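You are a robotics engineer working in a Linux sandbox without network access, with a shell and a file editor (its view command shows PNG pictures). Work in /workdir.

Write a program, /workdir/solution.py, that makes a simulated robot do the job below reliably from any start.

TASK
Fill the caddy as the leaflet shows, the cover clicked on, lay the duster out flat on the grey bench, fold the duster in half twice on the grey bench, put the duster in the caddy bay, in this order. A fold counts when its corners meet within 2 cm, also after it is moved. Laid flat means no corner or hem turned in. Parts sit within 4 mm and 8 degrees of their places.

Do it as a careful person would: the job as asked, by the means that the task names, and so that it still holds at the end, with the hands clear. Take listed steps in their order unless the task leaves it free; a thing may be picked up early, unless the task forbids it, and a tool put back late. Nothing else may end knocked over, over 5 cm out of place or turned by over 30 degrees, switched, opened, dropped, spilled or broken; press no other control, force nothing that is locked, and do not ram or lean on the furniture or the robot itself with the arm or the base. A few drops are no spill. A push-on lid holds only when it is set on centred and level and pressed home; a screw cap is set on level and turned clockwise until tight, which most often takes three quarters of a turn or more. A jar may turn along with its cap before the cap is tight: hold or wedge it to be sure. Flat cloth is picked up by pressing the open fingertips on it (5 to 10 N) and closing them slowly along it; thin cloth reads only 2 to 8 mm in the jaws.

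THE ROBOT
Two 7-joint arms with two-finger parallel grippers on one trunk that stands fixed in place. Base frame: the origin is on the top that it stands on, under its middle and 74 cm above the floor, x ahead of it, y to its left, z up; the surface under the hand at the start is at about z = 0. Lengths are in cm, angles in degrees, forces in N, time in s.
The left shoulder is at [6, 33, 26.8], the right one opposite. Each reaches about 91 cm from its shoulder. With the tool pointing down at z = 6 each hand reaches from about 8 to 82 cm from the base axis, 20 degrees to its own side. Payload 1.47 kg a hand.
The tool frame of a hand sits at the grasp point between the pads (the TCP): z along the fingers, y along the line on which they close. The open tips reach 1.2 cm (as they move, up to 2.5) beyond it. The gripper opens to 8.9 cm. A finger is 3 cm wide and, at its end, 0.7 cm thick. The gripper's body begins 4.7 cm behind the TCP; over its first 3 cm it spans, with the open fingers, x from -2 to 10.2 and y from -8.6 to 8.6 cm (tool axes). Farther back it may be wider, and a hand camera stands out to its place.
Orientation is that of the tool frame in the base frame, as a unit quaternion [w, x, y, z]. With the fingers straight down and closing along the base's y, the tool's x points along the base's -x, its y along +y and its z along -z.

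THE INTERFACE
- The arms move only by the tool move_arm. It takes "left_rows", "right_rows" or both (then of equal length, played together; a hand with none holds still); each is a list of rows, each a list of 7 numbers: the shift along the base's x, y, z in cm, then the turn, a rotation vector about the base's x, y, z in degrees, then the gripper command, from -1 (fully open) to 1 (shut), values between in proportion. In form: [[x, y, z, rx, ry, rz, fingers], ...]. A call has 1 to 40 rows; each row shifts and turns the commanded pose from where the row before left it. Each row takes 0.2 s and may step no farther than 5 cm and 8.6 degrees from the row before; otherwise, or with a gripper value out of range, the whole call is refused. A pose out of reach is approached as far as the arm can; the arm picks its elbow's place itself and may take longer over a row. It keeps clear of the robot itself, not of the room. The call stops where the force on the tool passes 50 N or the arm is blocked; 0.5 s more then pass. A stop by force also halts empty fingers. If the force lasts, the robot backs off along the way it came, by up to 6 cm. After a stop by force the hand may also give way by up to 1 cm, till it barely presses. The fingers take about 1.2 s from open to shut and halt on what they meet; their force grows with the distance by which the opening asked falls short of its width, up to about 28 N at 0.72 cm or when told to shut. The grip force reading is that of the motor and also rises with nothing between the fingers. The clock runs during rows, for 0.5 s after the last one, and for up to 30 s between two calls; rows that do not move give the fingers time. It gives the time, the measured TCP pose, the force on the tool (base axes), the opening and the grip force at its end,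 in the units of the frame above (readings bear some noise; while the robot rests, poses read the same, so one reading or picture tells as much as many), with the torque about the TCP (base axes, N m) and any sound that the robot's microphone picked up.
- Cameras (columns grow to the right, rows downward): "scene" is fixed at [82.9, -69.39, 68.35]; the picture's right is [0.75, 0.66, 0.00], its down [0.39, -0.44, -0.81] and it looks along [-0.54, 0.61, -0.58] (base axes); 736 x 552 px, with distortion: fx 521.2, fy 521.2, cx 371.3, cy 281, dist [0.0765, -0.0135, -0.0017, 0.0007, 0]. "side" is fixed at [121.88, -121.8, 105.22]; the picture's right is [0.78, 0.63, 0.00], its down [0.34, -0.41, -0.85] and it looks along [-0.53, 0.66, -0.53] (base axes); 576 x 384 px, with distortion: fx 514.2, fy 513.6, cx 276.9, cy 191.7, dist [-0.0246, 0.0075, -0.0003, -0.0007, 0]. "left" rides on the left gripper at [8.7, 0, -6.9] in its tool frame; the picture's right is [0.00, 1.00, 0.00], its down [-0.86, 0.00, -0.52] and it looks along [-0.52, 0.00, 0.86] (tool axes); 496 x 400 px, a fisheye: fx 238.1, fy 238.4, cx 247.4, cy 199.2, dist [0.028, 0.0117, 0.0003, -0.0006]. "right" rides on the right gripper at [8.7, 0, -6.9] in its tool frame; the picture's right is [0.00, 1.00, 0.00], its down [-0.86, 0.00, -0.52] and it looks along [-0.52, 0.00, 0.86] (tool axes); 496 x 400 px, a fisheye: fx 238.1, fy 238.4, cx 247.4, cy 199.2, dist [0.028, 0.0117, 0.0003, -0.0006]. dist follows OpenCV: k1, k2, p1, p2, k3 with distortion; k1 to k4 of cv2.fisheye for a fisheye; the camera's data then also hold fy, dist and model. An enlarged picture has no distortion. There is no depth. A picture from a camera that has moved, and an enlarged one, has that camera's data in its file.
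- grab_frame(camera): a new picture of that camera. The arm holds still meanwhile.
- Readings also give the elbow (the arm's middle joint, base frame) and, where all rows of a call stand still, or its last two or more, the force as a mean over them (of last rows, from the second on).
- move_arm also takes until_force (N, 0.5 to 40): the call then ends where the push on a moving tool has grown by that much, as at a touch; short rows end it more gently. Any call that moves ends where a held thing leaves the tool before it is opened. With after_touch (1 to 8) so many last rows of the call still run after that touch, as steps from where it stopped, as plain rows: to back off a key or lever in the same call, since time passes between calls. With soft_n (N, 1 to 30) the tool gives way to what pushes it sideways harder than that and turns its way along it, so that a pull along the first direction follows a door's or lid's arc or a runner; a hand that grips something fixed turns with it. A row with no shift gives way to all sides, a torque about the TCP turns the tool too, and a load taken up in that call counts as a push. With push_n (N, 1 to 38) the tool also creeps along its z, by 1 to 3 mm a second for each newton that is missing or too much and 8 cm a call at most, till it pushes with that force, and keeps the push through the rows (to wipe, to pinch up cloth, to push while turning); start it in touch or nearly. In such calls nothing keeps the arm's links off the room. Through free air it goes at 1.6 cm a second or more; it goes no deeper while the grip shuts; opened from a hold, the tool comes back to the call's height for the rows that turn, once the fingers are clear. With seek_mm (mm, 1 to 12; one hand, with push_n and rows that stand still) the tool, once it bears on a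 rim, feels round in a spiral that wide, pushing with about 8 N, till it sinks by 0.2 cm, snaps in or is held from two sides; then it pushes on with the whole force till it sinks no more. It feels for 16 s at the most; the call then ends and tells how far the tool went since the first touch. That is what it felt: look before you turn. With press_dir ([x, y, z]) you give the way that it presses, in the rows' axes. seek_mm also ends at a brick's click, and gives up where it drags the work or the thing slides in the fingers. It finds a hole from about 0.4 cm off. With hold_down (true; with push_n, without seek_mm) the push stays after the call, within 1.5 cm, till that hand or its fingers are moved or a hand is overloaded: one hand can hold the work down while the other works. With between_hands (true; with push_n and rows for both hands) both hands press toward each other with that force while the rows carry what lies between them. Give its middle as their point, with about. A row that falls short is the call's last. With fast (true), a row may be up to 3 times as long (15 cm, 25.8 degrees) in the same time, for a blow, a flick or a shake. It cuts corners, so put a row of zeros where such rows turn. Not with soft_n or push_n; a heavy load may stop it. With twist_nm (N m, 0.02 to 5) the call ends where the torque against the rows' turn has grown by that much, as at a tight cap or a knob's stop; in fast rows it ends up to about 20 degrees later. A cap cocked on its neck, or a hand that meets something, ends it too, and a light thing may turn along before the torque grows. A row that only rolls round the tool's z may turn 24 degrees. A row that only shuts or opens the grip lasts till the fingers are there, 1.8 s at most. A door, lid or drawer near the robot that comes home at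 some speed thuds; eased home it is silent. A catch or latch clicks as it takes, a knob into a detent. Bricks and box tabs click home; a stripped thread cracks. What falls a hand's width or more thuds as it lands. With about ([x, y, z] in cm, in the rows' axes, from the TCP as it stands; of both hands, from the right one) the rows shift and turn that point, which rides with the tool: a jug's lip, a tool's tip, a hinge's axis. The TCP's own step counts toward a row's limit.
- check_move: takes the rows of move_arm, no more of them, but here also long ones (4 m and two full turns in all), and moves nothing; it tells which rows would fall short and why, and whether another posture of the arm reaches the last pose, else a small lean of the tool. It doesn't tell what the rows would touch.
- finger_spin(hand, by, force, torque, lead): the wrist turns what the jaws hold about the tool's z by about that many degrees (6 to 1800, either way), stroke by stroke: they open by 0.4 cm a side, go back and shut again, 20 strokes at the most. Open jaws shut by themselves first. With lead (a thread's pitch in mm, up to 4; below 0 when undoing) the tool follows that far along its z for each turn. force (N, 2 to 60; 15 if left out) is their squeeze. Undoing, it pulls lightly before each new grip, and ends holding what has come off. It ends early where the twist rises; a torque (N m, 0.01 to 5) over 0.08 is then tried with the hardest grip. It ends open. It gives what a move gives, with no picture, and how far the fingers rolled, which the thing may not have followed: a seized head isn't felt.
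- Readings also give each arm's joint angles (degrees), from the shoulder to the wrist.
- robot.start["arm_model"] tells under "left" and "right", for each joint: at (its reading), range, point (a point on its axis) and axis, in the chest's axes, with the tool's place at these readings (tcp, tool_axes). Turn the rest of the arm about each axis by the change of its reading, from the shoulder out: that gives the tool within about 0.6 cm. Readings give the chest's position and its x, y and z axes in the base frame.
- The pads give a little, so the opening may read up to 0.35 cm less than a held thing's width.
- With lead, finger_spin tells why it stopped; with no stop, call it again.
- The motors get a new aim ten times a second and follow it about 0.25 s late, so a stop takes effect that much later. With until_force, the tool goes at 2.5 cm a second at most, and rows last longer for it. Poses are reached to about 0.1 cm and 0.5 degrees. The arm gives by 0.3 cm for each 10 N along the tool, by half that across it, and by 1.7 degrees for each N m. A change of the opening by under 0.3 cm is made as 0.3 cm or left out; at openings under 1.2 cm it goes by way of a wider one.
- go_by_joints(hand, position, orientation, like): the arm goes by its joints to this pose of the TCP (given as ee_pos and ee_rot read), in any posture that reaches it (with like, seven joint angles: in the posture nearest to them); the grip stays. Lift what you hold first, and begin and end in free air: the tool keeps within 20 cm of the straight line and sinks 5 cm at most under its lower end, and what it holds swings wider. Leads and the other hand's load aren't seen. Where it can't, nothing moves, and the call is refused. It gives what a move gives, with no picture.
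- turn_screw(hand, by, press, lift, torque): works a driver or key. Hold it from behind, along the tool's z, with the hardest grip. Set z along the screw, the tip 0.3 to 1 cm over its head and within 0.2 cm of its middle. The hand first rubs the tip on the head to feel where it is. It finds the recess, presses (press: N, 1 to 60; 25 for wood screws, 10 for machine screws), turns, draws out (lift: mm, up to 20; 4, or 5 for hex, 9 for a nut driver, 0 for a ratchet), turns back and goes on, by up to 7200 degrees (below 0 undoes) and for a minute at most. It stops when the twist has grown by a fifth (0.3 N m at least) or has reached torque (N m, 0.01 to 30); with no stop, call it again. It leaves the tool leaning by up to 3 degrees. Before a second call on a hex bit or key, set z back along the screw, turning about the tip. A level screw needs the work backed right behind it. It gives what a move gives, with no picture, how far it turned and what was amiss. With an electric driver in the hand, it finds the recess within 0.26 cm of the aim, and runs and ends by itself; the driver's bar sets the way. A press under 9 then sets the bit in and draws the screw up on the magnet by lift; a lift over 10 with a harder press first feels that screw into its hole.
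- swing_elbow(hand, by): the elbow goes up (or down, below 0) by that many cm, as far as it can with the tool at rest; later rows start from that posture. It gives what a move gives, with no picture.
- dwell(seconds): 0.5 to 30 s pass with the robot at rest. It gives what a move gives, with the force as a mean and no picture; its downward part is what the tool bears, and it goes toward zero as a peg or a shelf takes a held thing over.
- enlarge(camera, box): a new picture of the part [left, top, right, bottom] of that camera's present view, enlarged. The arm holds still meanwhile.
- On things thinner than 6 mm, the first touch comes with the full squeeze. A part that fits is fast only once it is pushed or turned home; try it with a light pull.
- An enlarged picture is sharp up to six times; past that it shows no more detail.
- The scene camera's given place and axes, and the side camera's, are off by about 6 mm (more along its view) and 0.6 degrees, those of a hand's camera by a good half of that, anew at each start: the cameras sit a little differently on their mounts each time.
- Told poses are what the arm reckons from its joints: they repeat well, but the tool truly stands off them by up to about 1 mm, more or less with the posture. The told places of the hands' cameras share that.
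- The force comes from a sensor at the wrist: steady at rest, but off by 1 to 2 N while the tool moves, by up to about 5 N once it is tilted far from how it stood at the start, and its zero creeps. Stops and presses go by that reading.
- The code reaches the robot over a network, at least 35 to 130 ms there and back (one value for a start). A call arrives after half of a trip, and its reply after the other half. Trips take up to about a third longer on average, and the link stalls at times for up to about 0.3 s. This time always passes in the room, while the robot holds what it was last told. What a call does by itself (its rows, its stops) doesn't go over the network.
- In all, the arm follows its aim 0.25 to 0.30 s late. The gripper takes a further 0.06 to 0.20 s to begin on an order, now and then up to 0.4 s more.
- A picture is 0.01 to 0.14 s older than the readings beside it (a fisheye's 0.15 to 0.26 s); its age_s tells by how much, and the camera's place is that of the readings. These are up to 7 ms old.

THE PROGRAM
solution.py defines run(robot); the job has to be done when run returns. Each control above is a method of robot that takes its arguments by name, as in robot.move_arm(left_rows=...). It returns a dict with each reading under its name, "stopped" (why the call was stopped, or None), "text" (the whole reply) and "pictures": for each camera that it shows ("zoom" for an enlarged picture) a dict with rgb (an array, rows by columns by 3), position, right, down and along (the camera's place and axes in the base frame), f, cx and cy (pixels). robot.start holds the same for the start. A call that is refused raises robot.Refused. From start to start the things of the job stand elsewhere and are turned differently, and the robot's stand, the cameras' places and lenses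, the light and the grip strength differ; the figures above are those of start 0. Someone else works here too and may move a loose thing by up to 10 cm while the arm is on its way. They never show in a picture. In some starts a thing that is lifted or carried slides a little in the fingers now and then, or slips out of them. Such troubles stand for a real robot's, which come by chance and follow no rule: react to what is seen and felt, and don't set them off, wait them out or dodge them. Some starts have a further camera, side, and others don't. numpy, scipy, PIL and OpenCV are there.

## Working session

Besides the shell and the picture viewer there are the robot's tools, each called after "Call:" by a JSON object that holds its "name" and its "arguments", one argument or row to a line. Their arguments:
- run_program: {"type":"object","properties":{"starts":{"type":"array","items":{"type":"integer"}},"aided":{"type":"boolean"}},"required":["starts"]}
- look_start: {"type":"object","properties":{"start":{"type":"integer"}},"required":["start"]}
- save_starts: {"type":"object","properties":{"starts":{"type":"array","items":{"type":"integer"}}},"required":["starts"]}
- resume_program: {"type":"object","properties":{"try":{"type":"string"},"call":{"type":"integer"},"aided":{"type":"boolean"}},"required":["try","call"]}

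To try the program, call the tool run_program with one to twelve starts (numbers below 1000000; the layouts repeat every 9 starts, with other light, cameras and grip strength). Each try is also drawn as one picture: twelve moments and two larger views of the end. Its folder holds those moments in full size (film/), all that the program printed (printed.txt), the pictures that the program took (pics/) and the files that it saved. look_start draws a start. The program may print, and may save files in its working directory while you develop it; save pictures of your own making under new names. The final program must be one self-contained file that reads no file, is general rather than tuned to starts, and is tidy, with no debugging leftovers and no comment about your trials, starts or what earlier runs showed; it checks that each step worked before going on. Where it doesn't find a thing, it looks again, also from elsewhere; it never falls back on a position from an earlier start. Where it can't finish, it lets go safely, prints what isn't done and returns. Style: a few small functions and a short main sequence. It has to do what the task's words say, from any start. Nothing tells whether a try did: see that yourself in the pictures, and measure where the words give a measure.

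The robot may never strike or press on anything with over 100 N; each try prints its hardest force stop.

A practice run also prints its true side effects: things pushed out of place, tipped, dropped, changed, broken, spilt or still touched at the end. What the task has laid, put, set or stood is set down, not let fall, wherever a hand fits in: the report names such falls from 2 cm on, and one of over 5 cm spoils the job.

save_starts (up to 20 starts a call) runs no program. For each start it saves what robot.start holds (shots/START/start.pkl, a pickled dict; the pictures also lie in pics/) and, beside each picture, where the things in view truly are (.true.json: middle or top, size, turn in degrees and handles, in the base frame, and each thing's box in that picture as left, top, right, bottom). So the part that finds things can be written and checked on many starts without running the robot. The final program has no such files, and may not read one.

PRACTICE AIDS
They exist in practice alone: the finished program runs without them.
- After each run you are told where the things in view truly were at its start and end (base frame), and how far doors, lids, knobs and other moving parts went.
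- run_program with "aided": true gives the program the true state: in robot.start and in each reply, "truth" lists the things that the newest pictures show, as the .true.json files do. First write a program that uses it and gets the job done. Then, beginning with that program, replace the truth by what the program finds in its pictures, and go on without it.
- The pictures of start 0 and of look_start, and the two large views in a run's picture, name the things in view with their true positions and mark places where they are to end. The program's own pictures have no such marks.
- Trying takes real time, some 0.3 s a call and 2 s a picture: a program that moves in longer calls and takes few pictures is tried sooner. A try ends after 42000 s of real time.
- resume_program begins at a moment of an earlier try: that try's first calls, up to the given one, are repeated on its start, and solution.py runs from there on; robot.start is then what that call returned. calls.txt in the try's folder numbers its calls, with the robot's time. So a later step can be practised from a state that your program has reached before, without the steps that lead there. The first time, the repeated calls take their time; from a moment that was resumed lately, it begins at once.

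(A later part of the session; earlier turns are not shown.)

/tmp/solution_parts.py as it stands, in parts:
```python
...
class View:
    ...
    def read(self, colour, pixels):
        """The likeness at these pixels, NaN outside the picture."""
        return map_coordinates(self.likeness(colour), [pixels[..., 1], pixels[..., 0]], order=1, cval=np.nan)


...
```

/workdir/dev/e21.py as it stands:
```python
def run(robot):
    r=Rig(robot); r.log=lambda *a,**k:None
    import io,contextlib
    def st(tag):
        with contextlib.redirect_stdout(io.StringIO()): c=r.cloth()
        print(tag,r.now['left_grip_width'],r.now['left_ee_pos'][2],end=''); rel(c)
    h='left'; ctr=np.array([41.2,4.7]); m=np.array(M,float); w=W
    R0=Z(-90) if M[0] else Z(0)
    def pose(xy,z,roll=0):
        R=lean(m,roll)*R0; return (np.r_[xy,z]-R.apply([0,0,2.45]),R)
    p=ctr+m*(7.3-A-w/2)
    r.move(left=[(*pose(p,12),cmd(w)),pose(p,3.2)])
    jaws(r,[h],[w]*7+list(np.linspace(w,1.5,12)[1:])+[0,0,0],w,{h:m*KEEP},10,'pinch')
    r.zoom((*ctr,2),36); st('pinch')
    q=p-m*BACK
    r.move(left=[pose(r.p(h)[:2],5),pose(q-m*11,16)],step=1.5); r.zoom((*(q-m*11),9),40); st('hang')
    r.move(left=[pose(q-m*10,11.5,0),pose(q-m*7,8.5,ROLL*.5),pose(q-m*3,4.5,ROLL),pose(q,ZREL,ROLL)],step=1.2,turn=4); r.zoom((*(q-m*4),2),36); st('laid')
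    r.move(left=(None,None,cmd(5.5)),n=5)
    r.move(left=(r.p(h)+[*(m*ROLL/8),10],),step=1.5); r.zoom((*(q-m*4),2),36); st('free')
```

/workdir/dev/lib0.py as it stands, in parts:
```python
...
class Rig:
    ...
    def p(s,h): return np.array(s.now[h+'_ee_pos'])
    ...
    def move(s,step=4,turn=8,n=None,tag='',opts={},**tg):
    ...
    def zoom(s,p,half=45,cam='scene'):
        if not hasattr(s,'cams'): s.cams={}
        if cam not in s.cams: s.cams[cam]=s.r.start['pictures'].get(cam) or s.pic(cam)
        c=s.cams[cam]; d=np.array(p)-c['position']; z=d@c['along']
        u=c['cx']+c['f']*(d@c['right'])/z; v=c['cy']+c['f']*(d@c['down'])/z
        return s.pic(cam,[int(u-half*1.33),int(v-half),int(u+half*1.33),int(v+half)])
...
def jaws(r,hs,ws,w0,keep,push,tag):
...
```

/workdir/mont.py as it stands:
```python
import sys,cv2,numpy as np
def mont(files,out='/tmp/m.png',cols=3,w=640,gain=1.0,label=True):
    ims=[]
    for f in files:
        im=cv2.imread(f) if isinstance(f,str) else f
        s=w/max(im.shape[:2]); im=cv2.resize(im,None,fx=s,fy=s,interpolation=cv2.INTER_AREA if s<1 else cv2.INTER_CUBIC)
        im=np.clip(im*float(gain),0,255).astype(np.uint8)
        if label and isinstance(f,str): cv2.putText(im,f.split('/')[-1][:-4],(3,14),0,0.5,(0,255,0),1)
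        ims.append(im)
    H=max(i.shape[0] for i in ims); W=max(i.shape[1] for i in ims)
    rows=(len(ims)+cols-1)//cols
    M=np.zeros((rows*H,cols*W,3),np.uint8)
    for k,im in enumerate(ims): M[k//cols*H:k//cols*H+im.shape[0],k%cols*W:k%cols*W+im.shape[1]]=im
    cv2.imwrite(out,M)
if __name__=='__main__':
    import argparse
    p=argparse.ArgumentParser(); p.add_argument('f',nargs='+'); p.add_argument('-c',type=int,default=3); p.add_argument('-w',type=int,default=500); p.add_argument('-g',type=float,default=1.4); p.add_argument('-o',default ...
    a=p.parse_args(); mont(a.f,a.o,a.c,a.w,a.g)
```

Call:
{"name": "resume_program", "arguments": {
  "try": "041_start0",
  "call": 62,
  "aided": true
}}

```text
start 0: the program ran to its end; ended at 143 s after 11 calls; force stops 0; side effects: none; picture: runs/042_start0/film.png
truly, at the start (base frame, cm): pump bottle middle [33.5, -36.5, 6.6], turned 111.0 degrees; slim black marker middle [29.2, -25.3, 6.9], turned 111.0 degrees; slim orange marker middle [31.2, -30.4, 6.9], turned 111.0 degrees; red eraser middle [39.7, -24.6, 2.5], turned 111.0 degrees; pump cover middle [43.2, -33.9, 2.6], turned 111.0 degrees; duster middle [27.4, 2.8, 2.0], its own corners [[36.1, 7.5, 0.3], [35.7, -2.5, 0.4], [17.6, -3.1, 0.3], [26.1, 14.9, 0.6]], 29% lying open; grey bench top [12.6, -2.0, 0.0], turned -90.0 degrees; caddy bay top [37.6, 39.0, 0.6], turned 90.0 degrees; cleaning caddy middle [37.6, 35.0, 2.0], turned 90.0 degrees; small parts board middle [36.4, -30.1, 1.9], turned 111.0 degrees
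truly, at the end (base frame, cm): pump bottle middle [33.5, -36.5, 6.6], turned 111.0 degrees; slim black marker middle [29.2, -25.3, 6.9], turned 111.0 degrees; slim orange marker middle [31.2, -30.4, 6.9], turned 111.0 degrees; red eraser middle [39.7, -24.6, 2.5], turned 111.0 degrees; pump cover middle [43.2, -33.9, 2.6], turned 111.0 degrees; duster middle [41.6, 4.2, 1.6], its own corners [[48.4, -1.2, 0.3], [48.3, -0.4, 2.1], [50.1, -2.0, 1.6], [48.6, -1.7, 0.9]], 27% lying open; grey bench top [12.6, -2.0, 0.0], turned -90.0 degrees; caddy bay top [37.6, 39.0, 0.6], turned 90.0 degrees; small parts board middle [36.4, -30.1, 1.9], turned 111.0 degrees; cleaning caddy middle [37.6, 35.0, 2.0], turned 90.0 degrees
pinch 5.4 3.51   rel [[-0.6, 0.4, 0.3], [-0.2, 0.4, 2.1], [1.1, -0.5, 1.5], [-0.4, -0.2, 0.9]] maxh 1.9 max3 2.3
hang 0.6 11.31   rel [[-0.4, 0.1, 0.3], [-0.5, 1.0, 2.1], [1.3, -0.7, 1.6], [-0.2, -0.4, 0.9]] maxh 2.5 max3 2.5
laid 0.6 11.28   rel [[-0.4, 0.1, 0.3], [-0.5, 1.0, 2.1], [1.3, -0.7, 1.6], [-0.2, -0.4, 0.9]] maxh 2.5 max3 2.5
free 5.53 11.47   rel [[-0.4, 0.1, 0.3], [-0.5, 0.9, 2.1], [1.3, -0.7, 1.6], [-0.2, -0.4, 0.9]] maxh 2.4 max3 2.5
```

```bash
cd /workdir && cp $(ls -d runs/* | tail -1)/pics/*zoom.png /tmp/ 2>/dev/null; (cat dev/lib0.py dev/e21.py; echo "M=(0,-1);W=6.5;A=1.0;KEEP=0;BACK=0;ROLL=0;ZREL=1.8") > solution.py
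```

```text
(no output)
```

Call:
{"name": "resume_program", "arguments": {
  "try": "041_start0",
  "call": 62,
  "aided": true
}}

```text
start 0: the program ran to its end; ended at 151 s after 11 calls; force stops 0; side effects: none; picture: runs/043_start0/film.png
truly, at the start (base frame, cm): pump bottle middle [33.5, -36.5, 6.6], turned 111.0 degrees; slim black marker middle [29.2, -25.3, 6.9], turned 111.0 degrees; slim orange marker middle [31.2, -30.4, 6.9], turned 111.0 degrees; red eraser middle [39.7, -24.6, 2.5], turned 111.0 degrees; pump cover middle [43.2, -33.9, 2.6], turned 111.0 degrees; duster middle [27.4, 2.8, 2.0], its own corners [[36.1, 7.5, 0.3], [35.7, -2.5, 0.4], [17.6, -3.1, 0.3], [26.1, 14.9, 0.6]], 29% lying open; grey bench top [12.6, -2.0, 0.0], turned -90.0 degrees; caddy bay top [37.6, 39.0, 0.6], turned 90.0 degrees; cleaning caddy middle [37.6, 35.0, 2.0], turned 90.0 degrees; small parts board middle [36.4, -30.1, 1.9], turned 111.0 degrees
truly, at the end (base frame, cm): pump bottle middle [33.5, -36.5, 6.6], turned 111.0 degrees; slim black marker middle [29.2, -25.3, 6.9], turned 111.0 degrees; slim orange marker middle [31.2, -30.4, 6.9], turned 111.0 degrees; red eraser middle [39.7, -24.6, 2.5], turned 111.0 degrees; pump cover middle [43.2, -33.9, 2.6], turned 111.0 degrees; duster middle [41.4, 3.6, 1.3], its own corners [[47.2, -3.5, 0.3], [47.6, -3.5, 2.0], [49.0, -4.1, 1.4], [47.3, -4.1, 0.9]], 27% lying open; grey bench top [12.6, -2.0, 0.0], turned -90.0 degrees; caddy bay top [37.6, 39.0, 0.6], turned 90.0 degrees; small parts board middle [36.4, -30.1, 1.9], turned 111.0 degrees; cleaning caddy middle [37.6, 35.0, 2.0], turned 90.0 degrees
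pinch 1.85 3.85   rel [[-0.3, 0.6, 0.3], [-0.3, 0.3, 2.3], [1.0, -0.8, 1.6], [-0.3, -0.1, 0.9]] maxh 1.9 max3 2.3
hang 1.68 5.52   rel [[-0.4, 1.3, 0.3], [-0.3, -0.2, 3.9], [0.8, -1.2, 2.6], [-0.2, 0.2, 1.3]] maxh 2.8 max3 3.9
laid 1.68 5.17   rel [[-0.2, 1.6, 0.3], [-0.3, -0.1, 3.5], [0.9, -1.2, 2.3], [-0.4, -0.2, 1.1]] maxh 3.0 max3 3.6
free 5.53 5.42   rel [[-0.6, 0.3, 0.3], [-0.2, 0.3, 2.0], [1.2, -0.3, 1.4], [-0.5, -0.3, 0.9]] maxh 1.9 max3 2.2
```

```bash
cd /workdir && python3 mont.py $(ls runs/042_start0/pics/*zoom.png | tail -4) $(ls runs/043_start0/pics/*zoom.png | tail -4) -w 380 -c 4; cat runs/043_start0/calls.txt | tail -12
```

```text
62 128.9 s enlarge
63 132.8 s move_arm
64 140.0 s move_arm
65 140.0 s grab_frame
66 140.1 s enlarge
67 141.4 s move_arm
68 141.4 s enlarge
69 146.9 s move_arm
70 146.9 s enlarge
71 149.8 s move_arm
72 150.6 s move_arm
73 150.7 s enlarge
```

View /tmp/m.png

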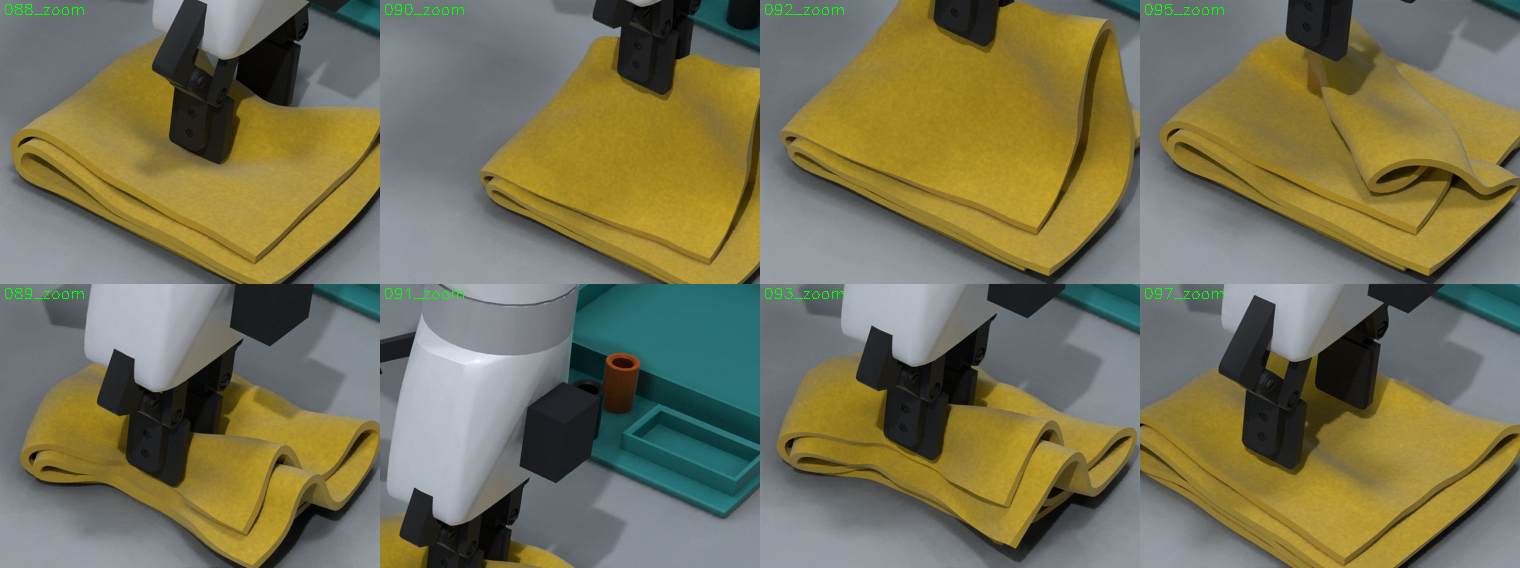

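```bash
cd /workdir && sed -i "s/r=Rig(robot); r.log=lambda \*a,\*\*k:None/r=Rig(robot); L=r.log; r.log=lambda *a,**k:r.now['stopped'] and print(r.now['stopped'][:150],r.now['left_grip_width'],r.now['left_force'])/" dev/e21.py && python3 - <<'E'
s=open('/workdir/dev/e21.py').read()
s=s.replace("    h='left';","""    def go(ways,**k):
        for wy in ways:
            for _ in range(3):
                r.move(left=wy,**k)
                if not r.now['stopped']: break
    h='left';""")
s=s.replace("r.move(left=[pose(r.p(h)[:2],5),pose(q-m*11,16)],step=1.5)","go([pose(r.p(h)[:2],5),pose(q-m*11,16)],step=1.5)")
s=s.replace("r.move(left=[pose(q-m*10,11.5,0),pose(q-m*7,8.5,ROLL*.5),pose(q-m*3,4.5,ROLL),pose(q,ZREL,ROLL)],step=1.2,turn=4)","go([pose(q-m*10,11.5,0),pose(q-m*7,8.5,ROLL*.5),pose(q-m*3,4.5,ROLL),pose(q,ZREL,ROLL)],step=1.2,turn=4)")
s=s.replace("r.move(left=(r.p(h)+[*(m*ROLL/8),10],),step=1.5)","go([(r.p(h)+[*(m*ROLL/8),10],)],step=1.5)")
s=s.replace("    r.zoom((*ctr,2),36); st('pinch')","    if r.now['stopped']: jaws(r,[h],list(np.linspace(r.now['left_grip_width'],1.5,10))+[0,0,0],w,{h:m*0},10,'pinch')\n    r.zoom((*ctr,2),36); st('pinch')")
open('/workdir/dev/e21.py','w').write(s)
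E
(cat dev/lib0.py dev/e21.py; echo "M=(0,-1);W=6.5;A=1.0;KEEP=0;BACK=0;ROLL=0;ZREL=1.8") > solution.py
```

```text
(no output)
```

Call:
{"name": "resume_program", "arguments": {
  "try": "041_start0",
  "call": 62,
  "aided": true
}}

```text
start 0: the program ran to its end; ended at 154 s after 15 calls; force stops 0; side effects: duster is still touched; picture: runs/044_start0/film.png
truly, at the start (base frame, cm): pump bottle middle [33.5, -36.5, 6.6], turned 111.0 degrees; slim black marker middle [29.2, -25.3, 6.9], turned 111.0 degrees; slim orange marker middle [31.2, -30.4, 6.9], turned 111.0 degrees; red eraser middle [39.7, -24.6, 2.5], turned 111.0 degrees; pump cover middle [43.2, -33.9, 2.6], turned 111.0 degrees; duster middle [27.4, 2.8, 2.0], its own corners [[36.1, 7.5, 0.3], [35.7, -2.5, 0.4], [17.6, -3.1, 0.3], [26.1, 14.9, 0.6]], 29% lying open; grey bench top [12.6, -2.0, 0.0], turned -90.0 degrees; caddy bay top [37.6, 39.0, 0.6], turned 90.0 degrees; cleaning caddy middle [37.6, 35.0, 2.0], turned 90.0 degrees; small parts board middle [36.4, -30.1, 1.9], turned 111.0 degrees
truly, at the end (base frame, cm): pump bottle middle [33.5, -36.5, 6.6], turned 111.0 degrees; slim black marker middle [29.2, -25.3, 6.9], turned 111.0 degrees; slim orange marker middle [31.2, -30.4, 6.9], turned 111.0 degrees; red eraser middle [39.7, -24.6, 2.5], turned 111.0 degrees; pump cover middle [43.2, -33.9, 2.6], turned 111.0 degrees; duster middle [41.5, 3.6, 1.5], its own corners [[47.6, -2.1, 0.3], [47.7, -2.9, 2.9], [48.9, -4.1, 2.2], [47.4, -3.7, 1.3]], 26% lying open; grey bench top [12.6, -2.0, 0.0], turned -90.0 degrees; caddy bay top [37.6, 39.0, 0.6], turned 90.0 degrees; small parts board middle [36.4, -30.1, 1.9], turned 111.0 degrees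; cleaning caddy middle [37.6, 35.0, 2.0], turned 90.0 degrees
pinch 1.85 3.86   rel [[-0.5, 0.4, 0.3], [-0.4, 0.2, 2.4], [1.0, -0.6, 1.7], [-0.2, -0.1, 0.9]] maxh 1.9 max3 2.3
hang 1.72 18.53   rel [[-0.4, 1.3, 13.2], [-0.3, -0.2, 16.9], [0.9, -1.2, 15.6], [-0.2, 0.2, 14.4]] maxh 2.9 max3 4.0
laid 1.68 4.87   rel [[-0.1, 1.6, 0.3], [-0.3, -0.2, 3.3], [0.9, -1.2, 2.0], [-0.4, -0.3, 0.9]] maxh 3.0 max3 3.5
free 5.53 5.1   rel [[-0.3, 1.1, 0.3], [-0.2, 0.3, 2.9], [1.0, -0.9, 2.2], [-0.5, -0.5, 1.3]] maxh 2.4 max3 3.0
```

```bash
cd /workdir && (cat dev/lib0.py dev/e21.py; echo "M=(0,1);W=6.5;A=2.0;KEEP=0;BACK=0;ROLL=0;ZREL=1.8") > solution.py
```

```text
(no output)
```

Call:
{"name": "resume_program", "arguments": {
  "try": "041_start0",
  "call": 62,
  "aided": true
}}

```text
start 0: the program ran to its end; ended at 152 s after 15 calls; force stops 0; side effects: none; picture: runs/045_start0/film.png
truly, at the start (base frame, cm): pump bottle middle [33.5, -36.5, 6.6], turned 111.0 degrees; slim black marker middle [29.2, -25.3, 6.9], turned 111.0 degrees; slim orange marker middle [31.2, -30.4, 6.9], turned 111.0 degrees; red eraser middle [39.7, -24.6, 2.5], turned 111.0 degrees; pump cover middle [43.2, -33.9, 2.6], turned 111.0 degrees; duster middle [27.4, 2.8, 2.0], its own corners [[36.1, 7.5, 0.3], [35.7, -2.5, 0.4], [17.6, -3.1, 0.3], [26.1, 14.9, 0.6]], 29% lying open; grey bench top [12.6, -2.0, 0.0], turned -90.0 degrees; caddy bay top [37.6, 39.0, 0.6], turned 90.0 degrees; cleaning caddy middle [37.6, 35.0, 2.0], turned 90.0 degrees; small parts board middle [36.4, -30.1, 1.9], turned 111.0 degrees
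truly, at the end (base frame, cm): pump bottle middle [33.5, -36.5, 6.6], turned 111.0 degrees; slim black marker middle [29.2, -25.3, 6.9], turned 111.0 degrees; slim orange marker middle [31.2, -30.4, 6.9], turned 111.0 degrees; red eraser middle [39.7, -24.6, 2.5], turned 111.0 degrees; pump cover middle [43.2, -33.9, 2.6], turned 111.0 degrees; duster middle [41.8, 4.3, 1.8], its own corners [[48.2, -0.9, 0.3], [48.3, -1.6, 2.1], [49.8, -2.5, 1.4], [48.5, -2.0, 0.8]], 24% lying open; grey bench top [12.6, -2.0, 0.0], turned -90.0 degrees; caddy bay top [37.6, 39.0, 0.6], turned 90.0 degrees; small parts board middle [36.4, -30.1, 1.9], turned 111.0 degrees; cleaning caddy middle [37.6, 35.0, 2.0], turned 90.0 degrees
pinch 1.89 3.8   rel [[-0.5, 0.4, 0.3], [-0.3, 0.4, 2.1], [1.1, -0.6, 1.5], [-0.4, -0.2, 0.9]] maxh 1.9 max3 2.2
hang 1.76 10.55   rel [[-0.5, 1.3, 0.3], [-0.2, -0.7, 2.7], [1.1, -1.1, 1.4], [-0.3, 0.4, 0.8]] maxh 2.9 max3 3.1
laid 1.76 4.52   rel [[-0.4, 0.8, 0.3], [-0.5, 0.2, 2.0], [1.2, -0.8, 1.3], [-0.1, -0.3, 0.8]] maxh 2.2 max3 2.4
free 5.49 14.23   rel [[-0.5, 0.8, 0.3], [-0.4, 0.1, 2.1], [1.1, -0.8, 1.4], [-0.2, -0.2, 0.8]] maxh 2.3 max3 2.5
```

```bash
cd /workdir && python3 mont.py $(ls runs/044_start0/pics/*zoom.png | tail -4) $(ls runs/045_start0/pics/*zoom.png | tail -4) -w 380 -c 4
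```

```text
(no output)
```

View /tmp/m.png

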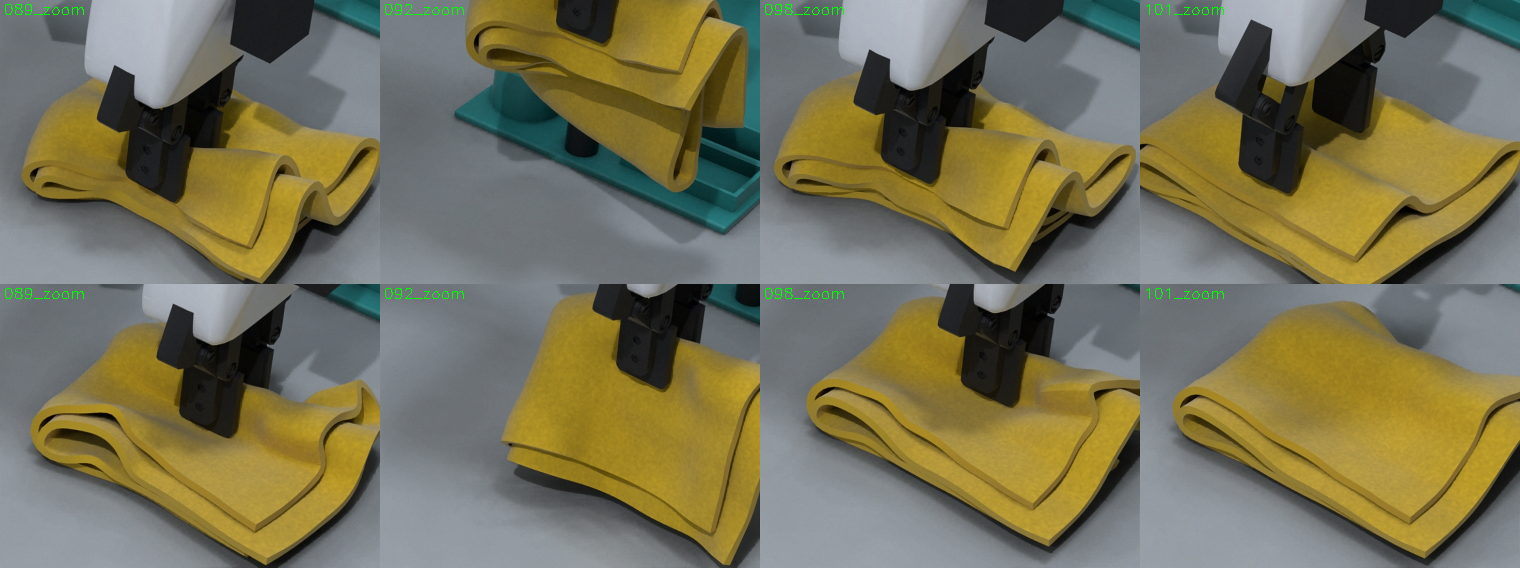

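```bash
cd /workdir && sed -i "s/r.log=lambda \*a,\*\*k:r.now\['stopped'\] and print(.*$/r.log=lambda *a,**k:[print('   >',l[:260]) for l in r.now['text'].split('\\\\n') if not l.startswith(('t:','left_','right_','chest','hardest','head pan','stops so','left joints','right joints'))]/" dev/e21.py && head -3 dev/e21.py && (cat dev/lib0.py dev/e21.py; echo "M=(0,1);W=6.5;A=2.0;KEEP=0;BACK=0;ROLL=0;ZREL=1.8") > solution.py
```

```text
def run(robot):
    r=Rig(robot); L=r.log; r.log=lambda *a,**k:[print('   >',l[:260]) for l in r.now['text'].split('\n') if not l.startswith(('t:','left_','right_','chest','hardest','head pan','stops so','left joints','right joints'))]
    import io,contextlib
```

Call:
{"name": "resume_program", "arguments": {
  "try": "041_start0",
  "call": 62,
  "aided": true
}}

```text
start 0: the program ran to its end; ended at 153 s after 15 calls; force stops 0; side effects: none; picture: runs/046_start0/film.png
truly, at the start (base frame, cm): pump bottle middle [33.5, -36.5, 6.6], turned 111.0 degrees; slim black marker middle [29.2, -25.3, 6.9], turned 111.0 degrees; slim orange marker middle [31.2, -30.4, 6.9], turned 111.0 degrees; red eraser middle [39.7, -24.6, 2.5], turned 111.0 degrees; pump cover middle [43.2, -33.9, 2.6], turned 111.0 degrees; duster middle [27.4, 2.8, 2.0], its own corners [[36.1, 7.5, 0.3], [35.7, -2.5, 0.4], [17.6, -3.1, 0.3], [26.1, 14.9, 0.6]], 29% lying open; grey bench top [12.6, -2.0, 0.0], turned -90.0 degrees; caddy bay top [37.6, 39.0, 0.6], turned 90.0 degrees; cleaning caddy middle [37.6, 35.0, 2.0], turned 90.0 degrees; small parts board middle [36.4, -30.1, 1.9], turned 111.0 degrees
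truly, at the end (base frame, cm): pump bottle middle [33.5, -36.5, 6.6], turned 111.0 degrees; slim black marker middle [29.2, -25.3, 6.9], turned 111.0 degrees; slim orange marker middle [31.2, -30.4, 6.9], turned 111.0 degrees; red eraser middle [39.7, -24.6, 2.5], turned 111.0 degrees; pump cover middle [43.2, -33.9, 2.6], turned 111.0 degrees; duster middle [41.7, 4.3, 1.8], its own corners [[48.0, -1.0, 0.3], [48.1, -1.7, 2.0], [49.6, -2.6, 1.4], [48.3, -2.0, 0.8]], 24% lying open; grey bench top [12.6, -2.0, 0.0], turned -90.0 degrees; caddy bay top [37.6, 39.0, 0.6], turned 90.0 degrees; small parts board middle [36.4, -30.1, 1.9], turned 111.0 degrees; cleaning caddy middle [37.6, 35.0, 2.0], turned 90.0 degrees
pinch 1.89 3.79   rel [[-0.5, 0.4, 0.3], [-0.3, 0.4, 2.1], [1.1, -0.7, 1.4], [-0.4, -0.2, 0.9]] maxh 1.9 max3 2.2
   > left hand out of reach, approached as far as the arm can: row 4 (row 4: the arm would meet the robot's body; short by 0.6 cm and 0.0 degrees)
hang 1.79 10.73   rel [[-0.6, 1.2, 0.3], [-0.2, -0.8, 2.9], [1.1, -1.0, 1.4], [-0.3, 0.5, 0.8]] maxh 2.8 max3 3.3
   > left hand out of reach, approached as far as the arm can: row 1 (row 1: the arm would meet the robot's body; short by 1.2 cm and 0.0 degrees)
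   > left hand out of reach, approached as far as the arm can: row 1 (row 1: the arm would meet the robot's body; short by 1.1 cm and 0.0 degrees)
laid 1.76 4.51   rel [[-0.5, 0.7, 0.3], [-0.5, 0.2, 2.0], [1.1, -0.8, 1.3], [-0.1, -0.2, 0.8]] maxh 2.2 max3 2.4
free 5.53 14.23   rel [[-0.5, 0.8, 0.3], [-0.4, 0.1, 2.0], [1.1, -0.8, 1.4], [-0.2, -0.2, 0.8]] maxh 2.3 max3 2.5
```

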